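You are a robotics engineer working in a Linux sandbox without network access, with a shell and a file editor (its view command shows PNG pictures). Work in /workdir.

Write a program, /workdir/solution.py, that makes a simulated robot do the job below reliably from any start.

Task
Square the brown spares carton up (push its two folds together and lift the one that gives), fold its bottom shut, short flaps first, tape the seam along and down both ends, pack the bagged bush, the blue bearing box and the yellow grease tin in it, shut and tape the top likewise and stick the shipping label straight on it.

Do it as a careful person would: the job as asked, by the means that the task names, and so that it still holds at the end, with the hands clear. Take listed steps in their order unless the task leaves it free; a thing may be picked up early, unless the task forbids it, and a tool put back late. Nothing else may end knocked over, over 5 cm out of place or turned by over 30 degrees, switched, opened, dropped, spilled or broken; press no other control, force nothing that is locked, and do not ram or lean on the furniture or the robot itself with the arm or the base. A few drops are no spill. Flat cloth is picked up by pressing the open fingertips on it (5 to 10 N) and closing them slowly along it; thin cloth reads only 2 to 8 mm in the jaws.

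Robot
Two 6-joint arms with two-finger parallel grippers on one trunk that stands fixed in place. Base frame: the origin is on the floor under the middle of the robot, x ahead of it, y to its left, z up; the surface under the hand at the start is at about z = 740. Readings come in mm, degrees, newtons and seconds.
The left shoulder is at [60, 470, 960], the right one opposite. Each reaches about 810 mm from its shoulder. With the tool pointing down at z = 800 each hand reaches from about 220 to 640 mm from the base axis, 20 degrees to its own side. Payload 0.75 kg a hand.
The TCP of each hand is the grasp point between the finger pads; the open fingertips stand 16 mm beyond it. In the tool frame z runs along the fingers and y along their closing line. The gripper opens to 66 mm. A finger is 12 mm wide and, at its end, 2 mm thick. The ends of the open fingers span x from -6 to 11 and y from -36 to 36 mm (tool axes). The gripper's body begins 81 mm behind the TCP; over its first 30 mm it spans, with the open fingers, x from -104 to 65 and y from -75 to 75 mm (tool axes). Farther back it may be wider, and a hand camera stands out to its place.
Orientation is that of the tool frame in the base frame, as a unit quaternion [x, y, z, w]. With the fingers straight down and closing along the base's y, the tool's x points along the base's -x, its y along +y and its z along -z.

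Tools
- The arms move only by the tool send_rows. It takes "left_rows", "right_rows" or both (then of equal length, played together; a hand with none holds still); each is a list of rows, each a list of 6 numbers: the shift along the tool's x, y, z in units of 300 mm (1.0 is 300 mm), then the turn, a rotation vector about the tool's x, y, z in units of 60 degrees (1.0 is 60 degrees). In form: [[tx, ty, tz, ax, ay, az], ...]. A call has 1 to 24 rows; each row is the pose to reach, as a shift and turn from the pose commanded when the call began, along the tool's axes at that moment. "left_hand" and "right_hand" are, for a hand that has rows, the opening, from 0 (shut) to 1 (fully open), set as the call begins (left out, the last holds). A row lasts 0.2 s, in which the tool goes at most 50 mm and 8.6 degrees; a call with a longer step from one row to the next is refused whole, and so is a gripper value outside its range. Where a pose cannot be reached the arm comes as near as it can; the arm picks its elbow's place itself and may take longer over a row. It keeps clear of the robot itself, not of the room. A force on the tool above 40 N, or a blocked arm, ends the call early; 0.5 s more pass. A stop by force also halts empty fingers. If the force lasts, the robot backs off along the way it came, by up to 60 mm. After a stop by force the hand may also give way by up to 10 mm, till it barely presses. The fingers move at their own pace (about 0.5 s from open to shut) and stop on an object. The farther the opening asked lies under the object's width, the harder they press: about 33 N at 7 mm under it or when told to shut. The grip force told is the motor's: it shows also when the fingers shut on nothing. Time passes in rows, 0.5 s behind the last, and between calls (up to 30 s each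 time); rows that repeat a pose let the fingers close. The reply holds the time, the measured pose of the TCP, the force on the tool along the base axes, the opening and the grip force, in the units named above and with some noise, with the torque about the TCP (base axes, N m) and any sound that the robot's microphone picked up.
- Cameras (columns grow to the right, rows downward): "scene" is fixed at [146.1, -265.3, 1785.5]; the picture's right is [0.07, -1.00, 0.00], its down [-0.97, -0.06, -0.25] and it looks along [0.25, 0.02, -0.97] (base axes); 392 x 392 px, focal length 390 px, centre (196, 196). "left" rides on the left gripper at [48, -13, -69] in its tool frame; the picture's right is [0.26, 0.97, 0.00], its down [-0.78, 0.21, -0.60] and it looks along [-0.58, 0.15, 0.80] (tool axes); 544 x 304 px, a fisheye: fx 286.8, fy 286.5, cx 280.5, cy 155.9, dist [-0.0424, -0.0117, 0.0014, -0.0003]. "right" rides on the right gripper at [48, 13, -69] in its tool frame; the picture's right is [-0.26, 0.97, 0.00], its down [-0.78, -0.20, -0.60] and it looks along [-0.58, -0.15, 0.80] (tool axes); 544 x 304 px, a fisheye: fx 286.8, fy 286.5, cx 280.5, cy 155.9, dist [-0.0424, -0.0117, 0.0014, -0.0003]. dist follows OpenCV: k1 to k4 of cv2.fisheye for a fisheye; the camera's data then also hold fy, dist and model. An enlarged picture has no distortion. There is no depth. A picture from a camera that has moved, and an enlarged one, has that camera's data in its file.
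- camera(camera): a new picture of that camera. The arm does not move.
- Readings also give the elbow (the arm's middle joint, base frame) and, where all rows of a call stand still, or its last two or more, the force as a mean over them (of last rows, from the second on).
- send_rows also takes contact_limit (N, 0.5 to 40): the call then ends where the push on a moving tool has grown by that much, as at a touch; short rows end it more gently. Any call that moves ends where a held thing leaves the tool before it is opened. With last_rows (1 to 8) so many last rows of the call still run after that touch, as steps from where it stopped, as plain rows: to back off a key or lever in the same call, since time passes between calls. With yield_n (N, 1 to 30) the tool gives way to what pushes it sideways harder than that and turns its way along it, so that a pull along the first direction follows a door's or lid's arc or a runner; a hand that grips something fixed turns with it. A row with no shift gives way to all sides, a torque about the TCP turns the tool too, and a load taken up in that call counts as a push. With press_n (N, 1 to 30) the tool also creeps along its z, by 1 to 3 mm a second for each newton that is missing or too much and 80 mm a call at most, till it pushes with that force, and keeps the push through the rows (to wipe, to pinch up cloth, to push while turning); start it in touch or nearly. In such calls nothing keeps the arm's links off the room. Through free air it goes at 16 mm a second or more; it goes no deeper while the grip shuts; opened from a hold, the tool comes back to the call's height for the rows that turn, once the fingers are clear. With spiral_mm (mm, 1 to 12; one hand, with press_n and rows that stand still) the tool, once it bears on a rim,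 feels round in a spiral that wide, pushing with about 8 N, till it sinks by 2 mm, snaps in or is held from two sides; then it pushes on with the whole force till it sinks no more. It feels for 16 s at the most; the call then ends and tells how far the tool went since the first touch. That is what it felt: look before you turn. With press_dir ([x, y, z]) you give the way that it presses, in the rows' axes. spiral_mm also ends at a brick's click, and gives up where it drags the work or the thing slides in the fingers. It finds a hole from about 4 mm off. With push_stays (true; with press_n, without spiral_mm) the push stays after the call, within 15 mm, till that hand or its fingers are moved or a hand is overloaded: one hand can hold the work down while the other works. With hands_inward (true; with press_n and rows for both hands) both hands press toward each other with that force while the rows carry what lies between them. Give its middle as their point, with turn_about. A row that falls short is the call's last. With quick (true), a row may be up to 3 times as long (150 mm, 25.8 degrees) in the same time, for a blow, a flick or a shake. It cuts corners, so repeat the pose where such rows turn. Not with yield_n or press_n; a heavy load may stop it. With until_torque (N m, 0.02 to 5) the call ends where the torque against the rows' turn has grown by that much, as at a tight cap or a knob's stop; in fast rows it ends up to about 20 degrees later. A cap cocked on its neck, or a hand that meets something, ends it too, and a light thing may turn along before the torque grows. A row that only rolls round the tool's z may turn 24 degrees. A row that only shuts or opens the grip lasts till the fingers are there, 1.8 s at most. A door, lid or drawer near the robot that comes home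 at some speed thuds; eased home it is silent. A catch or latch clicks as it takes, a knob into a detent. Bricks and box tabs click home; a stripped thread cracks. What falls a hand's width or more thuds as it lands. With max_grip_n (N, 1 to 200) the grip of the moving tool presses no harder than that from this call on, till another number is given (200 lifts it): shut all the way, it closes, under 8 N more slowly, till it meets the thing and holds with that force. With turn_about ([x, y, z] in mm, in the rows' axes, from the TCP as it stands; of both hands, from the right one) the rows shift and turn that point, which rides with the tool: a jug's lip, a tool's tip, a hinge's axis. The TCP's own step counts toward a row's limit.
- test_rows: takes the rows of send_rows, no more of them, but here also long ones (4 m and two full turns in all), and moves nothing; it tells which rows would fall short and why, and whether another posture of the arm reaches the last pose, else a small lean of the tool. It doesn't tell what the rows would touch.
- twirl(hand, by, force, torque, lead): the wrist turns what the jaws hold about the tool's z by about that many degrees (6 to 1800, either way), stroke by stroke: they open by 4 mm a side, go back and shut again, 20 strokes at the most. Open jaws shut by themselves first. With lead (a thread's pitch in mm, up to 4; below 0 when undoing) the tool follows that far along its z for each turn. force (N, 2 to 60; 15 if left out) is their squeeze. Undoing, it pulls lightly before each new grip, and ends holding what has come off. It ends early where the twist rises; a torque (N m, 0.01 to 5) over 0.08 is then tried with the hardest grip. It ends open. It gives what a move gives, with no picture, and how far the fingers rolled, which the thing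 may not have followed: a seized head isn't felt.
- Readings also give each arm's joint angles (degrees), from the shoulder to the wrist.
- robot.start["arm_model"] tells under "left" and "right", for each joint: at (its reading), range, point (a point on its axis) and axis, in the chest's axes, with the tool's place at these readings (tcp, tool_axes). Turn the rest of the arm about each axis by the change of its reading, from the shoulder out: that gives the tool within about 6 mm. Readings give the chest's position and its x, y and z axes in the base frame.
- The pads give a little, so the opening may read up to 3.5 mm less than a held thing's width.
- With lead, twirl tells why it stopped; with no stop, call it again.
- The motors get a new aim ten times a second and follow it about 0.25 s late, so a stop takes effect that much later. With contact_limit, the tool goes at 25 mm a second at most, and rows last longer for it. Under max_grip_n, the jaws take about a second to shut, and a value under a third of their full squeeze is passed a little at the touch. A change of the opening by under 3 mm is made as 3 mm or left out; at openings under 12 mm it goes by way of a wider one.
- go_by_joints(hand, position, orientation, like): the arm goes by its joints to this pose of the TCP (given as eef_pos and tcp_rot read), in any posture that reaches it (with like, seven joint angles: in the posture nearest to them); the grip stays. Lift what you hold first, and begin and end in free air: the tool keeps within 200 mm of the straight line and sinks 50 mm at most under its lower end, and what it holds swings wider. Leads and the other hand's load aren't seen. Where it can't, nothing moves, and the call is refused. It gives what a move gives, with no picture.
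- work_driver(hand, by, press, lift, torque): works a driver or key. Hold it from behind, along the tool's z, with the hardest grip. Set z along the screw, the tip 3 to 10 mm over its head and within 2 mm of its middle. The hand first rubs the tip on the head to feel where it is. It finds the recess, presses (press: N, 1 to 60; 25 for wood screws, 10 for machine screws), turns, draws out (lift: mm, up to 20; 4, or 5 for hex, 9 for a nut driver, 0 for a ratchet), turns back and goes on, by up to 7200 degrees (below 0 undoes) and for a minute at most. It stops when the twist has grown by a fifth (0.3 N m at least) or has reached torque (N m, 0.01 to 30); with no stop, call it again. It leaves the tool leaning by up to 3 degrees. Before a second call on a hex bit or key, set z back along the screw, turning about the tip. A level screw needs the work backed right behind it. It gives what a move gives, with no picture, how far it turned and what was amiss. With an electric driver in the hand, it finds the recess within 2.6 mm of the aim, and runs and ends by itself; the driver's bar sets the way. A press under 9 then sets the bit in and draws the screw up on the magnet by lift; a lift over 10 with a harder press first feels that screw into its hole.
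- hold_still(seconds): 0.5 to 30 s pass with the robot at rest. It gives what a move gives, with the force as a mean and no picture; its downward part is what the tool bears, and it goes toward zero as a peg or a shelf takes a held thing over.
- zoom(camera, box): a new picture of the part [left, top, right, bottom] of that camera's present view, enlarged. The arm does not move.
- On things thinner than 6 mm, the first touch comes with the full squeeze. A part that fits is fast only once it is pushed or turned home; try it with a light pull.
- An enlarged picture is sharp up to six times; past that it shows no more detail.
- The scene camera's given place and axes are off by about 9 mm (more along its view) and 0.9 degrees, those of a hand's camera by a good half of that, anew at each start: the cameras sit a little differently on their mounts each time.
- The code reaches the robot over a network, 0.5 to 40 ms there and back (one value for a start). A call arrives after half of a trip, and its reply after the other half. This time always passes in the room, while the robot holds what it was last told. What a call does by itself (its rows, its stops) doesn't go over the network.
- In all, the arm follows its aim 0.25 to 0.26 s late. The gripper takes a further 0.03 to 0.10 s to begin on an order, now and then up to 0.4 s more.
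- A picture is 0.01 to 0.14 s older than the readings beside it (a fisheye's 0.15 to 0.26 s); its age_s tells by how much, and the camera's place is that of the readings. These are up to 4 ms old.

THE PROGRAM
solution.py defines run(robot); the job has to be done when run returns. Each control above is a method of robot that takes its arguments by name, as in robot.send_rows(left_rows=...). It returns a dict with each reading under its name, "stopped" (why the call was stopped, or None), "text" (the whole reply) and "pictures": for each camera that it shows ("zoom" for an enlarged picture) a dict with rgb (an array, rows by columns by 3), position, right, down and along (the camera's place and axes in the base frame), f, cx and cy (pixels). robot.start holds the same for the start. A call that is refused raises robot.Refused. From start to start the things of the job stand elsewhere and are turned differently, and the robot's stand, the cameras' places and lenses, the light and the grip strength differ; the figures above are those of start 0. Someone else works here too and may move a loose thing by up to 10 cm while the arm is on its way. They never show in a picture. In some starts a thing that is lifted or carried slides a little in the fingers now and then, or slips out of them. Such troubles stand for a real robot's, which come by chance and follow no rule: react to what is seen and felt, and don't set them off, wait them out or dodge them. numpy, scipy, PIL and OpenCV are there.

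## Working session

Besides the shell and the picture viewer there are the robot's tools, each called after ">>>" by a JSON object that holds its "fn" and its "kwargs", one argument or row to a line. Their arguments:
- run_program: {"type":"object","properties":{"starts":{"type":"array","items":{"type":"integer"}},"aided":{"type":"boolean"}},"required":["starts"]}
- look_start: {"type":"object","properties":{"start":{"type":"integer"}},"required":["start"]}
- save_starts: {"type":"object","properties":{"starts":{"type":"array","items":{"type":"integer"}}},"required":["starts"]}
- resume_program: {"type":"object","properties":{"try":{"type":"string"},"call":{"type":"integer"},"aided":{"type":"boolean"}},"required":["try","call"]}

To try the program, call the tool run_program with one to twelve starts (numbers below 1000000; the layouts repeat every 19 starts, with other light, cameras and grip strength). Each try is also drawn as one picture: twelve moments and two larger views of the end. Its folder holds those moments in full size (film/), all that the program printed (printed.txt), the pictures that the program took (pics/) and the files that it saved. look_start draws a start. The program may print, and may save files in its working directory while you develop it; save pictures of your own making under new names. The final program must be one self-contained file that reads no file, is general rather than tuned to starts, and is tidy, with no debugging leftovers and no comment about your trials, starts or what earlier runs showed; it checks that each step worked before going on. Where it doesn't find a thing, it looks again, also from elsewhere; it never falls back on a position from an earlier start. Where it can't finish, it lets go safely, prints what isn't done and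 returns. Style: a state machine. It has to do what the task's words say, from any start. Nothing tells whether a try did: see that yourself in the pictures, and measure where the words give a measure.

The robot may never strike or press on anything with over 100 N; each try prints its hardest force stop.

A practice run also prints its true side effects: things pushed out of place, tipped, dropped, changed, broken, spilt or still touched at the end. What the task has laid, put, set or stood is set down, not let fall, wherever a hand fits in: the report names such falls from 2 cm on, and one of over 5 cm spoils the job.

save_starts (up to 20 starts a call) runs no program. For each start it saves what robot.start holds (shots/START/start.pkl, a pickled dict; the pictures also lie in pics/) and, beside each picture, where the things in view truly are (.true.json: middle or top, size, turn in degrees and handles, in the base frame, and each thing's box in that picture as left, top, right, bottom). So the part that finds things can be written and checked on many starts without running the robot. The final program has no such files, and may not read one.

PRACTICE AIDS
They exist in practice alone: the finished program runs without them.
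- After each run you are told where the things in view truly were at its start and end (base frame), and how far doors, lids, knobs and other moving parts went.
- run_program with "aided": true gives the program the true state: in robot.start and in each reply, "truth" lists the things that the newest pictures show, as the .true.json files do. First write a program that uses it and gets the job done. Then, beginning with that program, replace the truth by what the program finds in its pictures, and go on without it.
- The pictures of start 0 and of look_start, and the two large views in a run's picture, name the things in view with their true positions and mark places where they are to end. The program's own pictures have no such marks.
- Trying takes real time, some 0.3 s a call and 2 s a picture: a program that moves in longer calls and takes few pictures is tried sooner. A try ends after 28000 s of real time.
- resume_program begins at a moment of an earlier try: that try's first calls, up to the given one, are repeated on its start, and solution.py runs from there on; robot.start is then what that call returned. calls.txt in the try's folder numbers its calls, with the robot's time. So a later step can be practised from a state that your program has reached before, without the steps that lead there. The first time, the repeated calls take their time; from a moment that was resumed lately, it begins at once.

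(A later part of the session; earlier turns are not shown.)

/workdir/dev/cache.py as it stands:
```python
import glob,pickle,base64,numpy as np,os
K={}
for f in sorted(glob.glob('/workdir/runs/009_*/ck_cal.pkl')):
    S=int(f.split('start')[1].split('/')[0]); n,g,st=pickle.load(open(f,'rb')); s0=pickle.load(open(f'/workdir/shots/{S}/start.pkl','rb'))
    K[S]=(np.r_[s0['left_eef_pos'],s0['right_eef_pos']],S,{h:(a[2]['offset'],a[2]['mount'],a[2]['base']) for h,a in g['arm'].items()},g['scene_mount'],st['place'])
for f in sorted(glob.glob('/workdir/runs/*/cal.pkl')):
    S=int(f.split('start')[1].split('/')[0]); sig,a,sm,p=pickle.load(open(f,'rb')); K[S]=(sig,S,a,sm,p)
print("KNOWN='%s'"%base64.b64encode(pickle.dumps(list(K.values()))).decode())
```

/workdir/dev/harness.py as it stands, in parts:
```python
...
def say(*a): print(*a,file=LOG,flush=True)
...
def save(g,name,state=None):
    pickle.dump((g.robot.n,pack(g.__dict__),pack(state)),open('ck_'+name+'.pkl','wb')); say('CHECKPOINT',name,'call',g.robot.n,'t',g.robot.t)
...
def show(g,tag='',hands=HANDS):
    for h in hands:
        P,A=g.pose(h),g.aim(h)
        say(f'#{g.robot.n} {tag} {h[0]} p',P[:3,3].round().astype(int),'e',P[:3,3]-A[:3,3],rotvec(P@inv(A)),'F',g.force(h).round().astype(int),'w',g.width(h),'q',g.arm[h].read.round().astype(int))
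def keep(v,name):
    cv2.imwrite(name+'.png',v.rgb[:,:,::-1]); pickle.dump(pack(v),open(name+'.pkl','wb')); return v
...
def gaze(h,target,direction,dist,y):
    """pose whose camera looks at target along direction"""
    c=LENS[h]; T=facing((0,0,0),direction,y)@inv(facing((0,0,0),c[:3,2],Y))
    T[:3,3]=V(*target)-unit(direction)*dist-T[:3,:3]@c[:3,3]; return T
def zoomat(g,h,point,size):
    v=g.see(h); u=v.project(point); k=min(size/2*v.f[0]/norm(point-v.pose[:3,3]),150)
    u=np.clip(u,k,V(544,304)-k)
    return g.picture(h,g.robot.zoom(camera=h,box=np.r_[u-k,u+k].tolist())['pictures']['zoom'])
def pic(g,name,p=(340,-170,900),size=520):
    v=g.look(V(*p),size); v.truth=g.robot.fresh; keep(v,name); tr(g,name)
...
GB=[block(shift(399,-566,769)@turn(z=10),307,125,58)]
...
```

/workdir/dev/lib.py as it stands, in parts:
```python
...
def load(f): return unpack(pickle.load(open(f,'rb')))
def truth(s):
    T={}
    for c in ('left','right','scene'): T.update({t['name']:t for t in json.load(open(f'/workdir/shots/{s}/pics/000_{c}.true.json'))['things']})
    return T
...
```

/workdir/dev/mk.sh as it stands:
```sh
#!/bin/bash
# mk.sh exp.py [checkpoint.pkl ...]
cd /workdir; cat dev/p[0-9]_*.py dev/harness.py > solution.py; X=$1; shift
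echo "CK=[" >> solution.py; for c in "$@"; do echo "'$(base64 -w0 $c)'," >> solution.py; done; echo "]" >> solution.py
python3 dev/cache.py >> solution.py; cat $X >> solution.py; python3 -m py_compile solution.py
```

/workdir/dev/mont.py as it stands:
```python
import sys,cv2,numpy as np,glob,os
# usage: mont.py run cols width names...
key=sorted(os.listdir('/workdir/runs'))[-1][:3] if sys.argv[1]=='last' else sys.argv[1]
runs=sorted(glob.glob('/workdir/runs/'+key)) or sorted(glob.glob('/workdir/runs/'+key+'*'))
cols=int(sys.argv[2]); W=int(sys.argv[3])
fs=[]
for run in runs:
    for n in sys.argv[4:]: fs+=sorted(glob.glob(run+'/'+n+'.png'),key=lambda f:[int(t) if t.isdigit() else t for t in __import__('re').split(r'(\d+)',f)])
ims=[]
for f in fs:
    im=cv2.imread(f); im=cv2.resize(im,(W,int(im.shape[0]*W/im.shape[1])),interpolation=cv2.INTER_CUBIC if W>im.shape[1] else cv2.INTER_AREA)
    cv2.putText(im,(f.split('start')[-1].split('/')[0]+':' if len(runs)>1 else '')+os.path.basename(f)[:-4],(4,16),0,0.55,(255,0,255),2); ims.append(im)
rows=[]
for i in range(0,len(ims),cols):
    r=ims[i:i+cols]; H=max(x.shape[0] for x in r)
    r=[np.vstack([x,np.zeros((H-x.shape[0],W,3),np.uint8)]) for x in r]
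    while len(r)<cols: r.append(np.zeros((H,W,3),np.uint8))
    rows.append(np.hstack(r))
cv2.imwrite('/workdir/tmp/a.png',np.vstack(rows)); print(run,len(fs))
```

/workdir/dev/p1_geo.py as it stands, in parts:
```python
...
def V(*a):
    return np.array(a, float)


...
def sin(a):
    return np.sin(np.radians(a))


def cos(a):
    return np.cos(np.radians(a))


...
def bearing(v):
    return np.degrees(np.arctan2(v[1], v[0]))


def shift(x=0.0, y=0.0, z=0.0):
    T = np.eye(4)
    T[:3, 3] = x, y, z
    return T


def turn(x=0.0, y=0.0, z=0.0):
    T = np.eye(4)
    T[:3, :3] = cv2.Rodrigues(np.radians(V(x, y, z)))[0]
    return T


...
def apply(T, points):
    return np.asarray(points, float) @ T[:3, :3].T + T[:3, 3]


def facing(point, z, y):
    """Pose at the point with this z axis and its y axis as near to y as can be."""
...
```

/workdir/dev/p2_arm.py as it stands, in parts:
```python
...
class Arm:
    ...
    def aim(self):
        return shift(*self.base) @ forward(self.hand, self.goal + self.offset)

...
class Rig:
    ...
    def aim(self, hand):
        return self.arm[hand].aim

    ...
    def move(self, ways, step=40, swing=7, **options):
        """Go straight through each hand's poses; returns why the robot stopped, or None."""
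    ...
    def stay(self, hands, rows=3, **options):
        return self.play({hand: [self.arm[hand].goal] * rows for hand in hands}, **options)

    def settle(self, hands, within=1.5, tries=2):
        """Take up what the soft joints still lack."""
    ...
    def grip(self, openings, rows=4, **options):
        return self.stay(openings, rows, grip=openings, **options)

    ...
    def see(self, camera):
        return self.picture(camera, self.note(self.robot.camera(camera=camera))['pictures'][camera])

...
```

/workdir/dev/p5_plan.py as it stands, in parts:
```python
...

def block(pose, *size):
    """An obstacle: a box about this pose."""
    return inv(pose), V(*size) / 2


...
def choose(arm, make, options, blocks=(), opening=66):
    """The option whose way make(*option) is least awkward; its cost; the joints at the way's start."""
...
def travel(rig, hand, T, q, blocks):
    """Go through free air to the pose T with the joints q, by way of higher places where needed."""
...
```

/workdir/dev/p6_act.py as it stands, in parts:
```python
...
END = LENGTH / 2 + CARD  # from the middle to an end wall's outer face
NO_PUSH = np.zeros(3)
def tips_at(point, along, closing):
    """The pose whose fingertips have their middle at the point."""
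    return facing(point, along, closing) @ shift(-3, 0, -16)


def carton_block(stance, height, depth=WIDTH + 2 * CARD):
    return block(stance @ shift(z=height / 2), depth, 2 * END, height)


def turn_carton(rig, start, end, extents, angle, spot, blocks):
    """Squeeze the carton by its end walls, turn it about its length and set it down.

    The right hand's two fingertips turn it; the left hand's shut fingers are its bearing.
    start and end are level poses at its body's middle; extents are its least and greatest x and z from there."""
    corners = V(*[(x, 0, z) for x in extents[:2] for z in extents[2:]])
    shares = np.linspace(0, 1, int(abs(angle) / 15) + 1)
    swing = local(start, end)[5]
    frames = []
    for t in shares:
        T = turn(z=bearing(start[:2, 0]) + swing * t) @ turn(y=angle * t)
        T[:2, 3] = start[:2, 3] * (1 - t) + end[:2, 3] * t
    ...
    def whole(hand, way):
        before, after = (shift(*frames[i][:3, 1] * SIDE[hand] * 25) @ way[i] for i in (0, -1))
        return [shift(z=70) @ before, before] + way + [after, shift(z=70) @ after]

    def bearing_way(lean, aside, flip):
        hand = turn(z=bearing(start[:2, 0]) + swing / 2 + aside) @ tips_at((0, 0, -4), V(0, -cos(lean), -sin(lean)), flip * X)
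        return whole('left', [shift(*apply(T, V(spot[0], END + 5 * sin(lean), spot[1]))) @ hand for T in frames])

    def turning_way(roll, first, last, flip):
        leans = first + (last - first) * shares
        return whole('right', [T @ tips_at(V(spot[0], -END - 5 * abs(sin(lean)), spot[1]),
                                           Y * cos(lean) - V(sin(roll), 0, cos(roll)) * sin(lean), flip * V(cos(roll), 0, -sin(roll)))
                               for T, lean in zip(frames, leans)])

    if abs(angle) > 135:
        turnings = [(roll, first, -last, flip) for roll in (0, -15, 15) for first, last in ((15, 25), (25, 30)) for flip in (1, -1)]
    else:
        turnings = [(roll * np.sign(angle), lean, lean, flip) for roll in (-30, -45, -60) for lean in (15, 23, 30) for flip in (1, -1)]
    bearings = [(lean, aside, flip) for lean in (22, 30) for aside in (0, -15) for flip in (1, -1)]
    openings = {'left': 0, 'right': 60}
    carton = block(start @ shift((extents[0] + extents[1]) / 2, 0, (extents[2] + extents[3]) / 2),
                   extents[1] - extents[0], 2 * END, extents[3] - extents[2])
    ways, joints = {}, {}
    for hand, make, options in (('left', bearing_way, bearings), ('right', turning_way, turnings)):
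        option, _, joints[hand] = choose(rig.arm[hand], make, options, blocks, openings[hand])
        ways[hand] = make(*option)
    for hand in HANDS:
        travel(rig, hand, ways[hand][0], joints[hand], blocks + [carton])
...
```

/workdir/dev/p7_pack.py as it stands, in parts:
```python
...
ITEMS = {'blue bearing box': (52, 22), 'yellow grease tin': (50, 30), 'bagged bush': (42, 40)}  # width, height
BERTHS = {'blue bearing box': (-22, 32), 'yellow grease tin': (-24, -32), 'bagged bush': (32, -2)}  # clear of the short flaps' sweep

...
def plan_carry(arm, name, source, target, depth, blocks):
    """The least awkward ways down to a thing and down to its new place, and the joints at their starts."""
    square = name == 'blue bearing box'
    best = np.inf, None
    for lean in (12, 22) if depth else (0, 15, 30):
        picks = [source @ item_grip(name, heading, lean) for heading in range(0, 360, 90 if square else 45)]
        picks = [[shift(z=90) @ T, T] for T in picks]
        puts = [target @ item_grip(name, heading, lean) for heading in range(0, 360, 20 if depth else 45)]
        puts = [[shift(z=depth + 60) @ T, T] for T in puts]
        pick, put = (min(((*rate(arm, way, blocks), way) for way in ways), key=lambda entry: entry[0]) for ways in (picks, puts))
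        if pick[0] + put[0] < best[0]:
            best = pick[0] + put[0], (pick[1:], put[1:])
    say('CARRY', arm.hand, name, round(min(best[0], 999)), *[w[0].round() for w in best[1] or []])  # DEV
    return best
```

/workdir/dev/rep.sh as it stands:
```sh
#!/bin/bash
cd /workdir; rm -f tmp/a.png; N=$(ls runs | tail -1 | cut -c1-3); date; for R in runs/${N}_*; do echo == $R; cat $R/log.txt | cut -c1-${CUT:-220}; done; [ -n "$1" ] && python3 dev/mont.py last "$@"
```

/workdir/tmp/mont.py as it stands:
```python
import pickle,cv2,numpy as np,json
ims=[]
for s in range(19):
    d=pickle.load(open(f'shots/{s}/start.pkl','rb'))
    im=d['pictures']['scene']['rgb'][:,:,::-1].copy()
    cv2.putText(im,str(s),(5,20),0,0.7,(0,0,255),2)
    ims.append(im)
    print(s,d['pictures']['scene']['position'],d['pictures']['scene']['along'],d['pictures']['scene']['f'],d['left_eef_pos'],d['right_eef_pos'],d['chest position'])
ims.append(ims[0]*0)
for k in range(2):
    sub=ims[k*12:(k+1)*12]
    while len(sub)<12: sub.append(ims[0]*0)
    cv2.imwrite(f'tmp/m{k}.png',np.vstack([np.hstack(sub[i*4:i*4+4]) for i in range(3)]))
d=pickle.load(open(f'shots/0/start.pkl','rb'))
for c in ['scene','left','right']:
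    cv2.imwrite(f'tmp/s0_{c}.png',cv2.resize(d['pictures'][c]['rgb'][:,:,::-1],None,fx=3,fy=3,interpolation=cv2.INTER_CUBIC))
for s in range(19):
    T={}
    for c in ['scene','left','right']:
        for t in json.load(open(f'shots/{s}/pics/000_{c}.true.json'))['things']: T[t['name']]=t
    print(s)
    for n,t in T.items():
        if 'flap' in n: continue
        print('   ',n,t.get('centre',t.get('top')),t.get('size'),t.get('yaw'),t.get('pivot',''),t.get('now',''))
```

View /workdir/tmp/a.png

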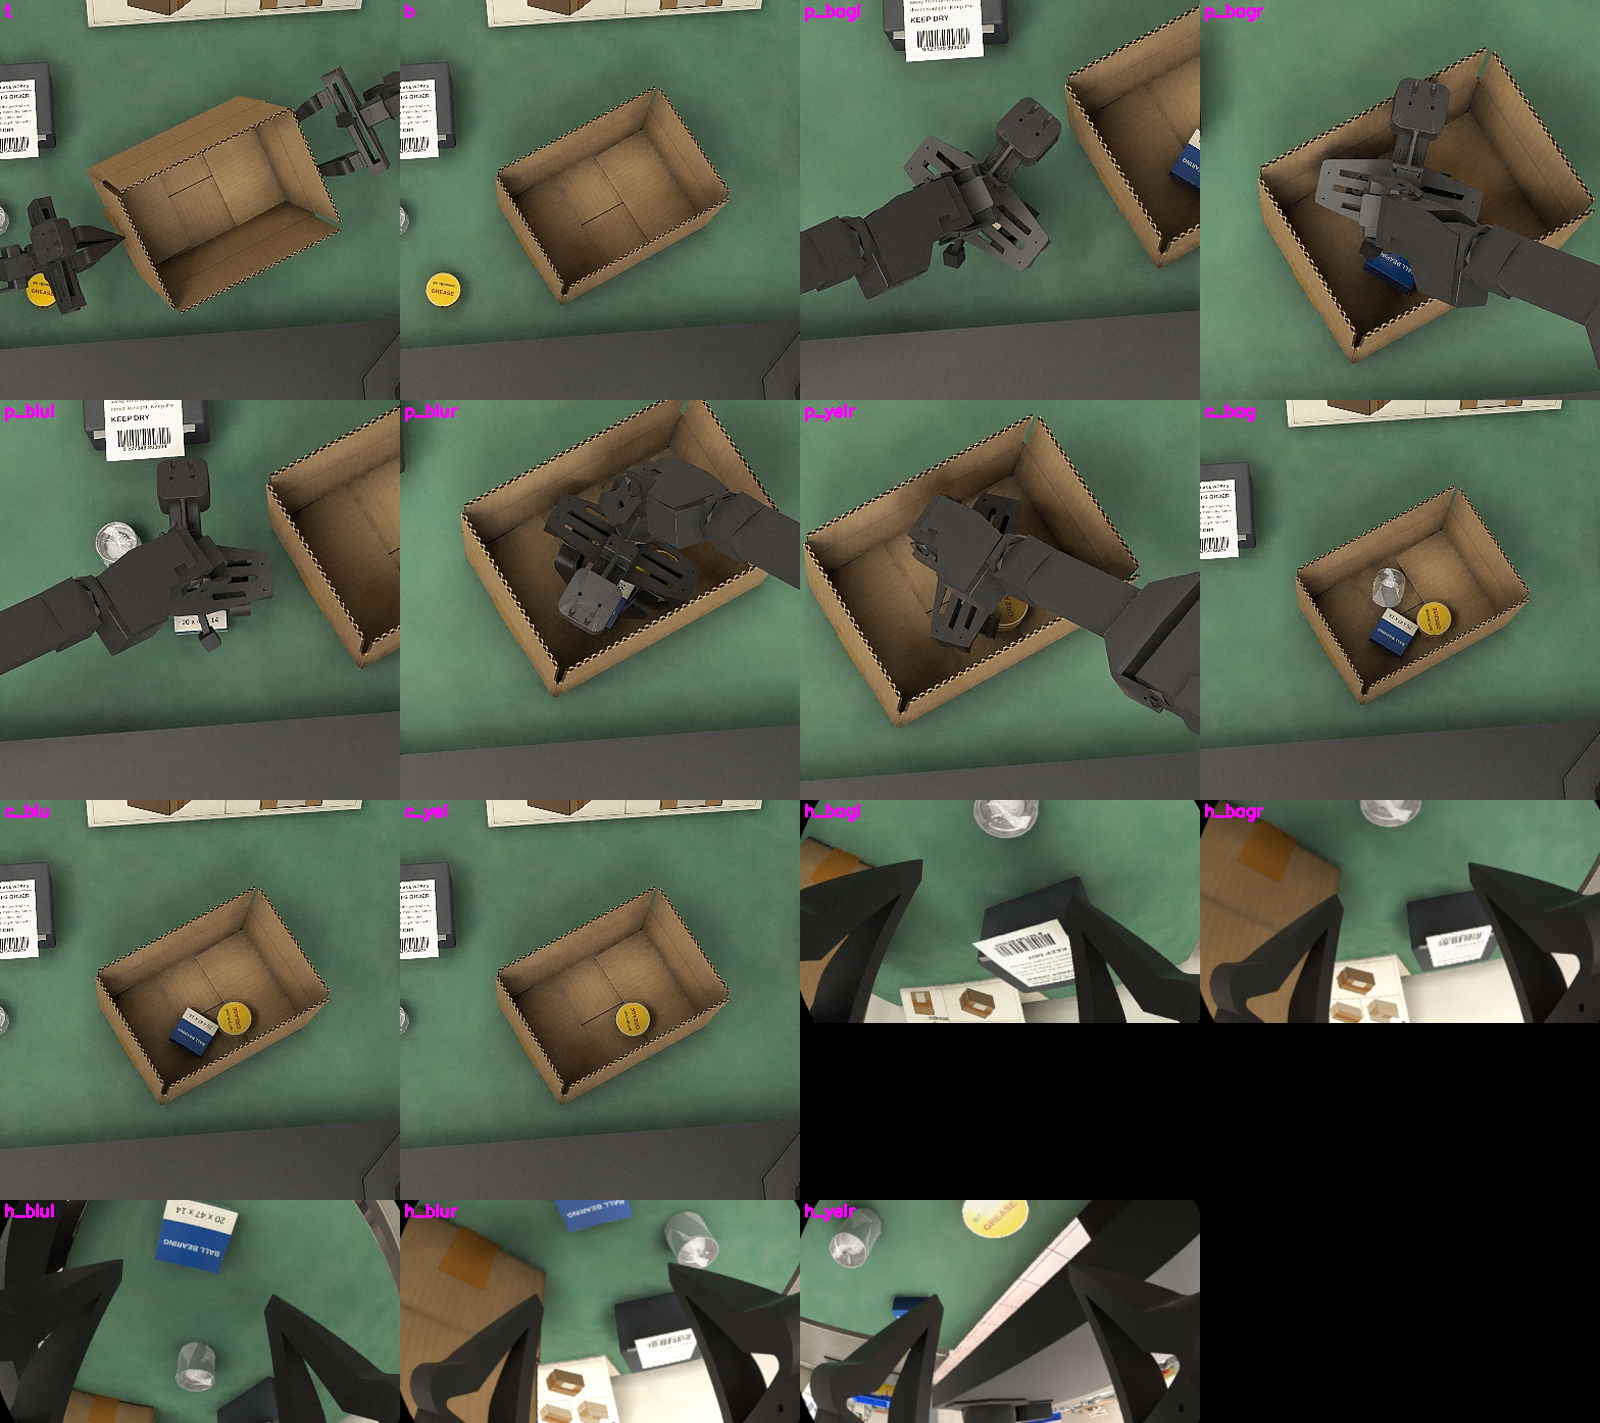

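```bash
cd /workdir; python3 - <<'E'
import cv2,glob,json
im=cv2.imread('runs/051_start13/film.png'); print(im.shape)
h=im.shape[0]; cv2.imwrite('tmp/a.png',im[h*3//5-60:])
for f in glob.glob('shots/13/pics/*.true.json'):
    for t in json.load(open(f))['things']:
        if 'goal' in str(t) or 'leaflet' in t['name']: print(t)
E
grep -l leaflet -r runs/00[2-8]*/log.txt | head -3; ls runs/00[2-8]*/ | grep -i leaf; ls tmp
```

```text
(1000, 1280, 3)
leaf.png
leaf1.png
leaf2.png
leafr.png
a.pkl
a.png
al.pkl
al.png
ar.pkl
ar.png
as.pkl
as.png
b.pkl
b.png
back.pkl
back.png
bl.pkl
bl.png
br.pkl
br.png
bs.pkl
bs.png
c.pkl
c.png
c_bag.pkl
c_bag.png
c_blu.pkl
c_blu.png
c_yel.pkl
c_yel.png
cal.pkl
ck_corner.pkl
ck_deep.pkl
ck_flipped.pkl
ck_gun.pkl
ck_half.pkl
ck_longs.pkl
ck_mid.pkl
ck_packed.pkl
ck_shorts.pkl
ck_stood.pkl
ck_taped.pkl
ck_wall.pkl
cl.pkl
cl.png
cr.pkl
cr.png
cs.pkl
cs.png
d.pkl
d.png
dl.pkl
dl.png
ds.pkl
ds.png
e.pkl
e.png
el.pkl
el.png
es.pkl
es.png
f.pkl
f.png
f0.pkl
f0.png
f1.pkl
f1.png
f2.pkl
f2.png
f3.pkl
f3.png
f4.pkl
f4.png
f5.pkl
f5.png
f6.pkl
f6.png
f7.pkl
f7.png
fl.pkl
fl.png
fs.pkl
fs.png
g.pkl
g.png
g0.pkl
g0.png
g1.pkl
g1.png
g2.pkl
g2.png
g3.pkl
g3.png
g4.pkl
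g4.png
g5.pkl
g5.png
gl.pkl
gl.png
gs.pkl
gs.png
h.pkl
h.png
h_bagl.pkl
h_bagl.png
h_blul.pkl
h_blul.png
h_yelr.pkl
h_yelr.png
hl.pkl
hl.png
hs.pkl
hs.png
i_bagl.pkl
i_bagl.png
i_blul.pkl
i_blul.png
i_yelr.pkl
i_yelr.png
il.pkl
il.png
is.pkl
is.png
k1.pkl
k1.png
l1.pkl
l1.png
l2.pkl
l2.png
l3.pkl
l3.png
log.txt
m0.png
m1.png
mont.py
p_bagl.pkl
p_bagl.png
p_blul.pkl
p_blul.png
p_yelr.pkl
p_yelr.png
r0.pkl
r0.png
r1.pkl
r1.png
r_bag.pkl
r_bag.png
r_blu.pkl
r_blu.png
s0.pkl
s0.png
s0_left.png
s0_right.png
s0_scene.png
s1.pkl
s1.png
s2.pkl
s2.png
s3.pkl
s3.png
t.pkl
t.png
t3.pkl
t3.png
t4.pkl
t4.png
t5.pkl
t5.png
t6.pkl
t6.png
t7.pkl
t7.png
t8.pkl
t8.png
t9.pkl
t9.png
top.pkl
top.png
v.pkl
v.png
v0.pkl
v0.png
v1.pkl
v1.png
v2.pkl
v2.png
w.pkl
w.png
z0.pkl
z0.png
z1.pkl
z1.png
```

View /workdir/tmp/a.png

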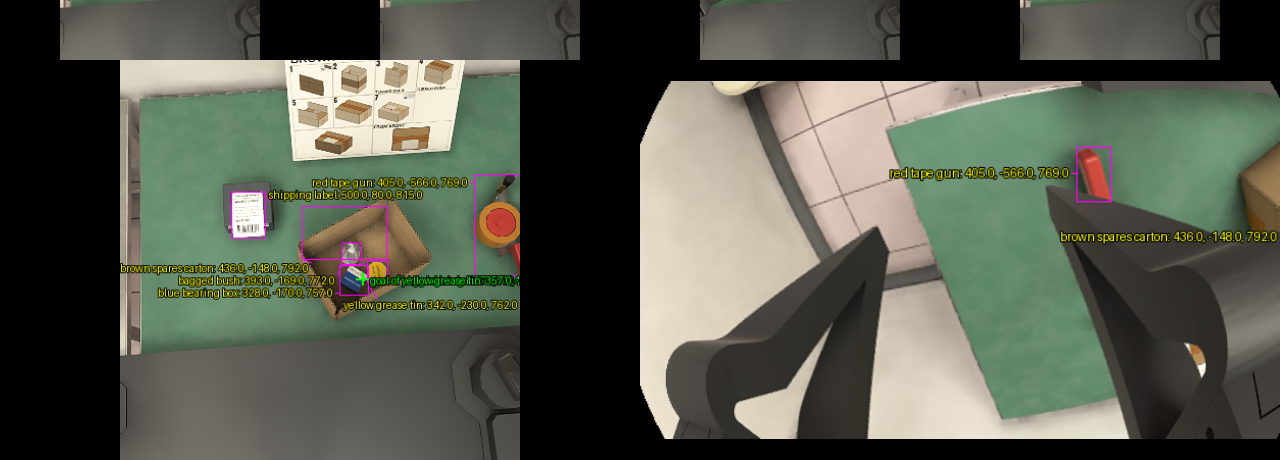

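```bash
cd /workdir; rm tmp/*.pkl tmp/[b-z]*.png tmp/a?.png; f=$(ls runs/00[2-8]*/leaf2.png | head -1); g=$(ls runs/00[2-8]*/leaf.png | head -1); python3 -c "
import cv2,numpy as np
a=[cv2.resize(cv2.imread(f),(600,600)) for f in ('$f','$g')]; cv2.imwrite('tmp/a.png',np.hstack(a))"
```

```text
(no output)
```

View /workdir/tmp/a.png

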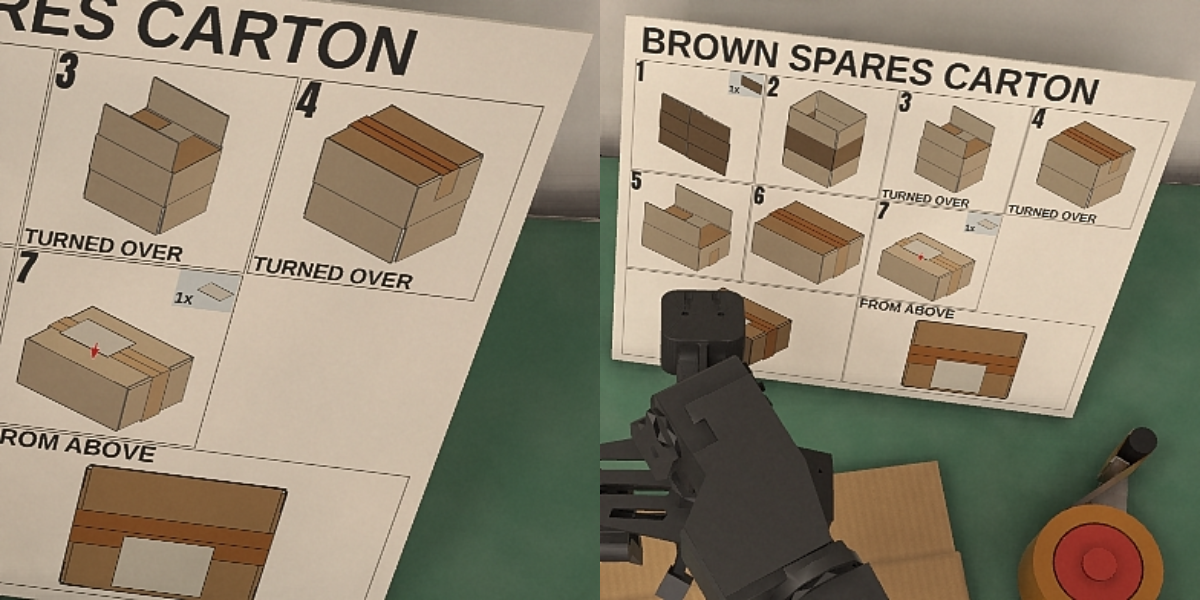

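```bash
cd /workdir; python3 - <<'E'
s=open('dev/p5_plan.py').read()
a=s.index("HULL = "); b=s.index("def block(")
s=s[:a]+'''HULL = V([0, 60, -96, 17], [0, -60, -96, 17], [0, 28, -97, 23], [0, -28, -97, 23], [0, 0, -135, 32], [0, 0, -168, 33], [0, 0, -200, 38],
         [-70, 0, -135, 24], [-40, 0, -135, 20], [48, 0, -75, 20],
         *[(-92, y, z, 13) for y in (10, -10) for z in (-117, -153)])  # the hand as balls: x, y, z, radius


'''+s[b:]
open('dev/p5_plan.py','w').write(s)
s=open('dev/p6_act.py').read()
a=s.index("    def bearing_way("); b=s.index("    def turning_way(")
s=s[:a]+'''    def bearing_way(lean, aside, roll):
        hand = turn(z=bearing(start[:2, 0]) + swing / 2 + aside) @ facing((0, 0, -2), V(0, -cos(lean), -sin(lean)), X)
        return whole('left', [shift(*apply(T, V(spot[0], END + 3 * sin(lean), spot[1]))) @ hand @ turn(z=roll - angle * t) @ shift(-3, 0, -16)
                              for T, t in zip(frames, shares)])

'''+s[b:]
s=s.replace("bearings = [(lean, aside, flip) for lean in (22, 30) for aside in (0, -15) for flip in (1, -1)]","bearings = [(lean, aside, roll) for lean in (22, 30) for aside in (0, -15) for roll in range(0, 360, 45)]")
s=s.replace("the left hand's shut fingers are its bearing.","the left hand's shut fingers roll along as its bearing.")
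s=s.replace("openings = {'left': 0, 'right': 60}","openings = {'left': 0, 'right': 50}")
open('dev/p6_act.py','w').write(s)
s=open('dev/p7_pack.py').read()
s=s.replace("{'blue bearing box': (-22, 32), 'yellow grease tin': (-24, -32), 'bagged bush': (32, -2)}","{'blue bearing box': (28, 0), 'yellow grease tin': (-27, -30), 'bagged bush': (-27, 26)}")
s=s.replace("for lean in (12, 22) if depth","for lean in (18, 23, 28) if depth").replace("range(0, 360, 20 if depth else 45)","range(0, 360, 15 if depth else 45)")
open('dev/p7_pack.py','w').write(s)
E
cat > dev/e24.py <<'E'
def main(g,st):
    S=st['S']; top=191.3; Lb=shift(500,80,815); C=[carton_block(S,top)]; h='left'
    def side(n,tgt,d=(0.2,1,-0.35)):
        keep(zoomat(g,'right',tgt,260),n+'r'); pic(g,n+'s',tgt,300); t=g.robot.truth.get('shipping label'); say('   LABEL',t)
    def P(x,z,pitch,flip): return Lb@tips_at(V(x,0,z),V(cos(pitch),0,-sin(pitch)),flip*V(sin(pitch),0,cos(pitch)))
    def make(pitch,flip): return [P(-85,70,pitch,flip),P(-85,0,pitch,flip),P(-43,0,pitch,flip),P(-60,25,pitch,flip),P(-110,80,pitch,flip)]
    o,_,q=choose(g.arm[h],make,[(25,1),(25,-1)],B+C,28); w=make(*o); flip=o[1]
    tgt=V(450,80,830)
    def mk(a,e): return [gaze('right',tgt,V(sin(e),cos(e),-0.5),260,V(cos(a),sin(a),0))@turn(y=8)]
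    o2,_,q2=choose(g.arm['right'],mk,[(a,e) for a in (0,180) for e in (0,-15,15)],B+GB+C); travel(g,'right',mk(*o2)[0],q2,B+GB+C)
    travel(g,h,w[0],q,B+C); g.move({h:w[1]},grip={h:28},step=20); g.settle([h]); keep(g.see(h),'al'); side('a',tgt)
    g.move({h:w[2]},step=8); show(g,'in',[h]); keep(g.see(h),'bl'); side('b',tgt)
    g.grip({h:0},5); show(g,'shut',[h]); side('c',tgt); save(g,'pinched',dict(st,flip=flip))
    g.move({h:w[3]},step=6); show(g,'pull',[h]); side('d',tgt)
    g.move({h:w[4]},step=10); show(g,'off',[h]); keep(g.see(h),'el'); side('e',tgt); save(g,'label',dict(st,flip=flip))
E
dev/mk.sh dev/e24.py runs/050_start13/ck_taped.pkl; time python3 dev/dry.py 13 | grep -v LABEL| tail -30
```

```text
EXC
resumed 0.0
CHOSE left [25. -1.] 24 [ 68.  31. 104.  94. -60.  38.]
Traceback (most recent call last):
  File "solution.py", line 1151, in run
  File "solution.py", line 1222, in main
  File "solution.py", line 710, in choose
x.Trouble: the right arm finds no clear way to do it

t 0 calls 0
real	0m0.718s
user	0m0.715s
sys	0m0.104s
```

```bash
cd /workdir; sed -i 's/V(sin(e),cos(e),-0.5),260/V(sin(e),cos(e),-0.9),330/; s/for e in (0,-15,15)\]/for e in (0,-15,15,-30)]/; s/for a in (0,180)/for a in (0,180,30,210)/' dev/e24.py; dev/mk.sh dev/e24.py runs/050_start13/ck_taped.pkl; python3 dev/dry.py 13 | grep -v LABEL| tail -30
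```

```text
resumed 0.0
CHOSE left [25. -1.] 24 [ 68.  31. 104.  94. -60.  38.]
CHOSE right [180.  15.] 6 [ 47.  28.  63.   0.  85. -41.]
CHECKPOINT pinched call 198 t 11.3
CHECKPOINT label call 207 t 15.1
t 15 calls 27
```

>>> {"fn": "resume_program", "kwargs": {
  "try": "050_start13",
  "call": 180,
  "aided": true
}}

```text
start 13: the program ran to its end; ended at 282 s after 26 calls; force stops 0; side effects: spares label is still touched; picture: runs/052_start13/film.png
truly, at the start (base frame, mm): brown spares carton middle [370.0, -145.0, 742.0], turned -90.0 degrees; bagged bush middle [369.0, 117.0, 760.0], turned 138.0 degrees; brown spares carton inside top [325.0, -145.0, 828.0], turned -90.0 degrees; blue bearing box middle [284.0, 238.0, 751.0], turned -159.0 degrees; yellow grease tin middle [261.0, 49.0, 755.0], turned -103.0 degrees; shipping label middle [500.0, 80.0, 815.0], turned -90.0 degrees; label feeder middle [526.0, 80.0, 777.0], turned -90.0 degrees; brown spares carton left bottom flap middle [280.0, -110.0, 749.0], turned to 0.0 degrees (shut 90.0, open 0.0); brown spares carton left wall middle [370.0, -110.0, 749.0], turned to 2.0 degrees (shut 90.0, open 0.0); brown spares carton front bottom flap middle [276.0, -145.0, 742.0], turned to 0.0 degrees (shut 90.0, open 0.0); brown spares carton left top flap middle [460.0, -110.0, 749.0], turned to 0.0 degrees (shut 90.0, open 0.0); brown spares carton back bottom flap middle [276.0, -315.0, 752.0], turned to 0.0 degrees (shut 90.0, open 0.0); brown spares carton back wall middle [370.0, -315.0, 752.0], turned to 178.0 degrees (shut 90.0, open 0.0); brown spares carton front top flap middle [464.0, -145.0, 742.0], turned to 0.0 degrees (shut 90.0, open 0.0); brown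 spares carton back top flap middle [464.0, -315.0, 752.0], turned to 0.0 degrees (shut 90.0, open 0.0)
truly, at the end (base frame, mm): brown spares carton middle [278.0, -218.0, 876.0], turned -59.0 degrees; bagged bush middle [369.0, 117.0, 760.0], turned 138.0 degrees; brown spares carton inside top [352.0, -173.0, 921.0], turned -59.0 degrees; blue bearing box middle [284.0, 238.0, 751.0], turned -159.0 degrees; yellow grease tin middle [261.0, 49.0, 755.0], turned -103.0 degrees; shipping label middle [425.0, 83.0, 868.0], turned -90.0 degrees; brown spares carton back bottom flap middle [393.0, -156.0, 927.0], turned to 90.3 degrees (shut 90.0, open 0.0); brown spares carton left bottom flap middle [312.0, -109.0, 923.0], turned to 90.0 degrees (shut 90.0, open 0.0); brown spares carton back wall middle [430.0, -133.0, 876.0], turned to 92.3 degrees (shut 90.0, open 0.0); brown spares carton front bottom flap middle [315.0, -196.0, 927.0], turned to 90.1 degrees (shut 90.0, open 0.0); brown spares carton right bottom flap middle [396.0, -242.0, 923.0], turned to 90.0 degrees (shut 90.0, open 0.0); brown spares carton left wall middle [291.0, -72.0, 876.0], turned to 87.7 degrees (shut 90.0, open 0.0); label feeder middle [526.0, 80.0, 777.0], turned -90.0 degrees; brown spares carton left top flap middle [291.0, -72.0, 787.0], turned to -0.0 degrees (shut 90.0, open 0.0); brown spares carton right wall middle [418.0, -280.0, 876.0], turned to 87.7 degrees (shut 90.0, open 0.0); brown spares carton front top flap middle [279.0, -218.0, 783.0], turned to 1.2 degrees (shut 90.0, open 0.0)
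truly, parts that move: brown spares carton left bottom flap turns from 90 (shut) to 0 (open) degrees: 0 at the start, 0 to 90 on the way, 90 at the end; brown spares carton left wall turns from 90 (shut) to 0 (open) degrees: 2 at the start, 2 to 87.7 on the way, 87.7 at the end; brown spares carton front bottom flap turns from 90 (shut) to 0 (open) degrees: 0 at the start, 0 to 90.1 on the way, 90.1 at the end; brown spares carton left top flap turns from 90 (shut) to 0 (open) degrees: 0 at the start, 0 to 0 on the way, -0 at the end; brown spares carton back bottom flap turns from 90 (shut) to 0 (open) degrees: 0 at the start, 0 to 90.3 on the way, 90.3 at the end; brown spares carton back wall turns from 90 (shut) to 0 (open) degrees: 178 at the start, 92.3 to 178 on the way, 92.3 at the end; brown spares carton front top flap turns from 90 (shut) to 0 (open) degrees: 0 at the start, 0 to 1.2 on the way, 1.2 at the end; brown spares carton back top flap turns from 90 (shut) to 0 (open) degrees: 0 at the start, 0 to 0 on the way, 0 at the end
```

```bash
cd /workdir; CUT=200 dev/rep.sh 4 380 ar br cr dr er al bl el as cs ds es | grep -v TRUTH
```

```text
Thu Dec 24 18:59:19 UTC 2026
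== runs/052_start13
resumed 0.4
CHOSE left [25. -1.] 24 [ 68.  31. 104.  94. -60.  38.]
CHOSE right [180.  15.] 6 [ 47.  28.  63.   0.  85. -41.]
   LABEL {'name': 'shipping label', 'centre': [500.0, 80.0, 815.0], 'size': [76.0, 114.0, 0.0], 'yaw': -90.0, 'tilt': 0, 'foot_top_z': [814.0, 816.0]}
#189 in l p [443  84 823] e [0.6 0.6 1.1] [-0.1  0.1 -0.1] F [-1  2  2] w 27.7 q [ 63  43  98  85 -56  46]
   LABEL {'name': 'shipping label', 'centre': [500.0, 80.0, 815.0], 'size': [76.0, 114.0, 0.0], 'yaw': -90.0, 'tilt': 0, 'foot_top_z': [814.0, 816.0]}
#194 shut l p [445  83 828] e [2.1 0.3 6.2] [ 0.1 -0.7 -0.1] F [-6  7  9] w 0.0 q [ 63  42  98  85 -56  46]
   LABEL {'name': 'shipping label', 'centre': [501.0, 80.0, 823.0], 'size': [76.0, 114.0, 0.0], 'yaw': -90.0, 'tilt': 0, 'foot_top_z': [815.0, 831.0]}
CHECKPOINT pinched call 197 t 278.2
#198 pull l p [426  83 846] e [ 0.5  0.1 -0.9] [ 0.1  0.1 -0. ] F [ 2 -3 -2] w 0.0 q [ 65  38 101  88 -57  44]
   LABEL {'name': 'shipping label', 'centre': [482.0, 81.0, 831.0], 'size': [76.0, 114.0, 0.0], 'yaw': -90.0, 'tilt': 16, 'foot_top_z': [815.0, 848.0]}
#202 off l p [377  85 900] e [ 1.8  2.  -2. ] [ 0.2 -0.1 -0. ] F [ 2 -2 -2] w 0.0 q [ 71  29 106  96 -62  38]
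   LABEL {'name': 'shipping label', 'centre': [425.0, 83.0, 868.0], 'size': [76.0, 114.0, 0.0], 'yaw': -90.0, 'tilt': 39, 'foot_top_z': [835.0, 901.0]}
CHECKPOINT label call 206 t 282.3
/workdir/runs/052_start13 12
```

View /workdir/tmp/a.png

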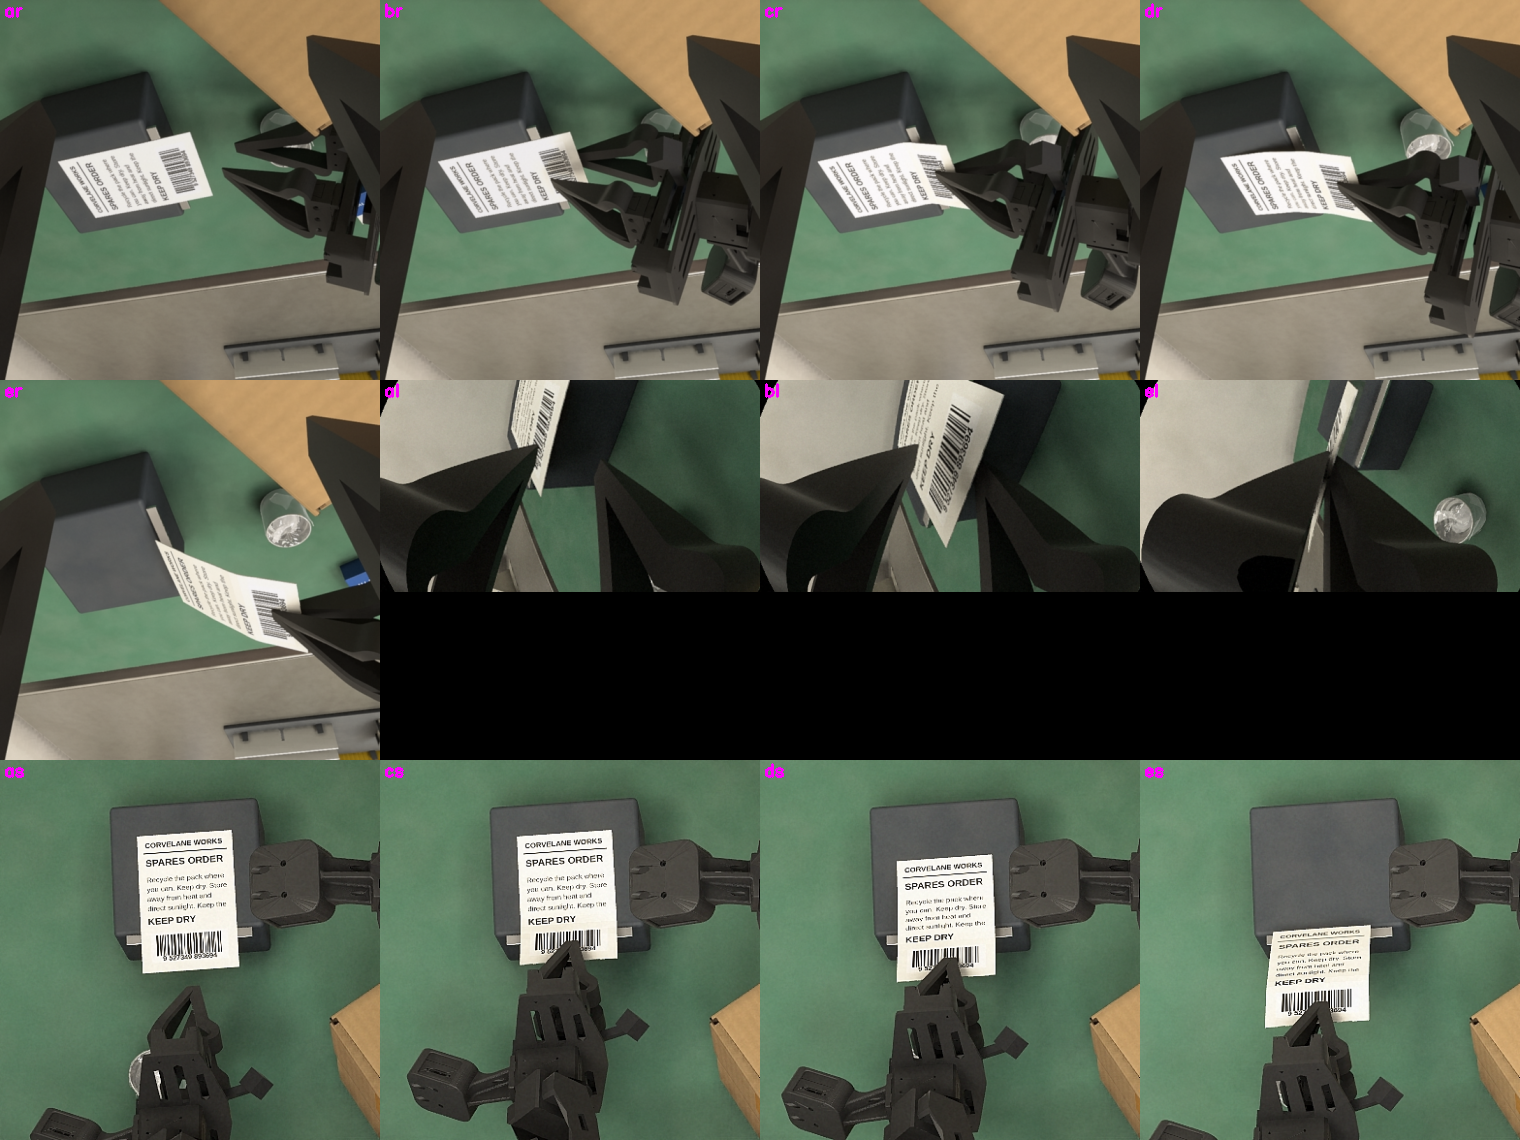

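```bash
cd /workdir; cat > dev/e25.py <<'E'
def main(g,st):
    S=shift(354.5,-176,740)@turn(z=31.4); top=191.3; C=[carton_block(S,top)]; h='left'; flip=st['flip']
    Lb=S@shift(43,0,top)@turn(z=-90)
    def side(n):
        pic(g,n+'s',Lb[:3,3],300); keep(g.see('right'),n+'r'); t=g.robot.truth.get('shipping label'); say('   LABEL',apply(inv(Lb),t['centre']),t['yaw'],t['tilt'],t['foot_top_z'])
    def P(x,z,pitch): return Lb@tips_at(V(x,0,z),V(cos(pitch),0,-sin(pitch)),flip*V(sin(pitch),0,cos(pitch)))
    def R(x,z,lean,f): return Lb@tips_at(V(x,0,z+5*sin(lean)),V(-sin(lean),0,-cos(lean)),f*Y)
    def mk(lean,f): return [R(120,90,lean,f),R(40,30,lean,f),R(40,0,lean,f),R(-50,0,lean,f)]
    o,_,q=choose(g.arm['right'],mk,[(l,f) for l in (15,30) for f in (1,-1)],B+GB,50); travel(g,'right',mk(*o)[0],q,B+GB+C); g.grip({'right':50},2)
    g.move({h:[shift(z=140)@g.aim(h),P(-20,90,25)]},step=25); g.settle([h]); side('a')
    g.move({h:P(-20,60,25)},step=8); side('b')
    g.move({h:[P(-30,35,25),P(-37,12,27)]},step=6); show(g,'laid',[h]); side('c')
    g.move({'right':R(40,20,*o)},step=20); g.move({'right':R(40,0,*o)},step=6); g.stay(['right'],3,push={'right':-8*Z}); show(g,'press')
    g.move({'right':[R(40,12,*o),R(15,12,*o)]},step=10,push={'right':NO_PUSH}); g.move({'right':R(15,0,*o)},step=6); g.stay(['right'],3,push={'right':-8*Z}); side('d')
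    g.move({h:P(-37,17,27)},grip={h:14},step=2); side('e')
    g.move({h:P(-70,17,27)},step=5); show(g,'out'); side('f')
    g.move({h:P(-130,80,27)},step=20); side('g')
    for x in (-8,-30,-50):
        g.move({'right':[shift(z=12)@g.aim('right'),R(x,14,*o)]},step=10,push={'right':NO_PUSH}); g.move({'right':R(x,0,*o)},step=6); g.stay(['right'],3,push={'right':-8*Z})
    g.move({'right':R(120,90,*o)},step=15,push={'right':NO_PUSH}); side('h')
E
dev/mk.sh dev/e25.py runs/052_start13/ck_label.pkl; python3 dev/dry.py 13 | grep -v LABEL| tail -30
```

```text
  BIG STEP 2 left [ 65.  26.  79. 126. -16. -32.] [ 64.  29.  74. 156. -13. -65.]
resumed 0.0
CHOSE right [15.  1.] 19 [21. 19. 70. 14. 93. 81.]
t 39 calls 42
```

>>> {"fn": "resume_program", "kwargs": {
  "try": "052_start13",
  "call": 206,
  "aided": true
}}

```text
start 13: the program ran to its end; ended at 322 s after 41 calls; force stops 0; side effects: none; picture: runs/053_start13/film.png
truly, at the start (base frame, mm): brown spares carton middle [370.0, -145.0, 742.0], turned -90.0 degrees; bagged bush middle [369.0, 117.0, 760.0], turned 138.0 degrees; brown spares carton inside top [325.0, -145.0, 828.0], turned -90.0 degrees; blue bearing box middle [284.0, 238.0, 751.0], turned -159.0 degrees; yellow grease tin middle [261.0, 49.0, 755.0], turned -103.0 degrees; shipping label middle [500.0, 80.0, 815.0], turned -90.0 degrees; label feeder middle [526.0, 80.0, 777.0], turned -90.0 degrees; brown spares carton left bottom flap middle [280.0, -110.0, 749.0], turned to 0.0 degrees (shut 90.0, open 0.0); brown spares carton left wall middle [370.0, -110.0, 749.0], turned to 2.0 degrees (shut 90.0, open 0.0); brown spares carton front bottom flap middle [276.0, -145.0, 742.0], turned to 0.0 degrees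 (shut 90.0, open 0.0); brown spares carton left top flap middle [460.0, -110.0, 749.0], turned to 0.0 degrees (shut 90.0, open 0.0); brown spares carton back bottom flap middle [276.0, -315.0, 752.0], turned to 0.0 degrees (shut 90.0, open 0.0); brown spares carton back wall middle [370.0, -315.0, 752.0], turned to 178.0 degrees (shut 90.0, open 0.0); brown spares carton front top flap middle [464.0, -145.0, 742.0], turned to 0.0 degrees (shut 90.0, open 0.0); brown spares carton back top flap middle [464.0, -315.0, 752.0], turned to 0.0 degrees (shut 90.0, open 0.0)
truly, at the end (base frame, mm): brown spares carton middle [275.0, -229.0, 876.0], turned -60.0 degrees; bagged bush middle [369.0, 117.0, 760.0], turned 138.0 degrees; brown spares carton inside top [350.0, -185.0, 921.0], turned -60.0 degrees; blue bearing box middle [284.0, 238.0, 751.0], turned -159.0 degrees; yellow grease tin middle [261.0, 49.0, 755.0], turned -103.0 degrees; shipping label middle [392.0, -165.0, 929.0], turned -149.0 degrees; brown spares carton right bottom flap middle [393.0, -255.0, 923.0], turned to 90.0 degrees (shut 90.0, open 0.0); brown spares carton left bottom flap middle [311.0, -120.0, 923.0], turned to 90.0 degrees (shut 90.0, open 0.0); brown spares carton left wall middle [290.0, -82.0, 876.0], turned to 87.7 degrees (shut 90.0, open 0.0); brown spares carton back bottom flap middle [391.0, -168.0, 927.0], turned to 90.2 degrees (shut 90.0, open 0.0); brown spares carton right wall middle [413.0, -293.0, 876.0], turned to 87.7 degrees (shut 90.0, open 0.0); brown spares carton front bottom flap middle [312.0, -207.0, 927.0], turned to 90.0 degrees (shut 90.0, open 0.0); brown spares carton back wall middle [428.0, -146.0, 876.0], turned to 92.3 degrees (shut 90.0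, open 0.0); brown spares carton left top flap middle [290.0, -82.0, 787.0], turned to -0.0 degrees (shut 90.0, open 0.0); brown spares carton back top flap middle [429.0, -146.0, 783.0], turned to -1.4 degrees (shut 90.0, open 0.0); brown spares carton front top flap middle [276.0, -228.0, 783.0], turned to 1.4 degrees (shut 90.0, open 0.0)
truly, parts that move: brown spares carton left bottom flap turns from 90 (shut) to 0 (open) degrees: 0 at the start, 0 to 90 on the way, 90 at the end; brown spares carton left wall turns from 90 (shut) to 0 (open) degrees: 2 at the start, 2 to 87.7 on the way, 87.7 at the end; brown spares carton front bottom flap turns from 90 (shut) to 0 (open) degrees: 0 at the start, 0 to 90.1 on the way, 90 at the end; brown spares carton left top flap turns from 90 (shut) to 0 (open) degrees: 0 at the start, 0 to 0 on the way, -0 at the end; brown spares carton back bottom flap turns from 90 (shut) to 0 (open) degrees: 0 at the start, 0 to 90.3 on the way, 90.2 at the end; brown spares carton back wall turns from 90 (shut) to 0 (open) degrees: 178 at the start, 92.3 to 178 on the way, 92.3 at the end; brown spares carton front top flap turns from 90 (shut) to 0 (open) degrees: 0 at the start, 0 to 1.8 on the way, 1.4 at the end; brown spares carton back top flap turns from 90 (shut) to 0 (open) degrees: 0 at the start, -1.4 to 0 on the way, -1.4 at the end
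```

```bash
cd /workdir; CUT=200 dev/rep.sh 4 380 '[a-h]s' ar cr fr hr | grep -v TRUTH
```

```text
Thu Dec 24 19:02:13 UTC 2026
== runs/053_start13
resumed 0.4
CHOSE right [15.  1.] 19 [21. 19. 70. 14. 93. 81.]
   LABEL [12.3  4.  65.7] -148.0 39 [964.0, 1030.0]
   LABEL [11.4  4.5 37.7] -148.0 39 [935.0, 1002.0]
#216 laid l p [ 365 -109  952] e [-1.9 -0.5  1.4] [-0.8  0.9  0.1] F [0 0 0] w 0.0 q [64 32 85 77 -6 16]
   LABEL [3.2 2.5 9.7] -148.0 10 [929.0, 954.0]
#221 press l p [ 365 -109  950] e [-2.1 -0.2 -0.4] [-0.6  0.9  0. ] F [ 2 -2  0] w 0.0 q [64 32 85 76 -6 17]
#221 press r p [ 416 -194  946] e [ 0.7 -0.1 -1.7] [ 0.  -0.1 -0.1] F [ 2  1 13] w 49.8 q [31 20 86 15 74 86]
   LABEL [2.3 3.  8.7] -148.0 7 [929.0, 951.0]
   LABEL [0.9 2.7 3.7] -148.0 9 [929.0, 942.0]
#230 out l p [349 -82 953] e [-1.2 -1.4 -2.5] [-0.3  1.1  0.3] F [ 2 -3 -2] w 14.0 q [64 27 94 49 -8 44]
#230 out r p [ 404 -174  945] e [ 1.  -1.6 -2.2] [ 0.1 -0.1 -0.2] F [ 2  0 14] w 49.8 q [34 20 86 15 73 89]
   LABEL [0.9 2.7 0.7] -148.0 8 [929.0, 936.0]
   LABEL [ 0.9  2.7 -1.3] -148.0 5 [929.0, 932.0]
   LABEL [10.1 -5.3 -2.3] -149.0 0 [929.0, 930.0]
/workdir/runs/053_start13 12
```

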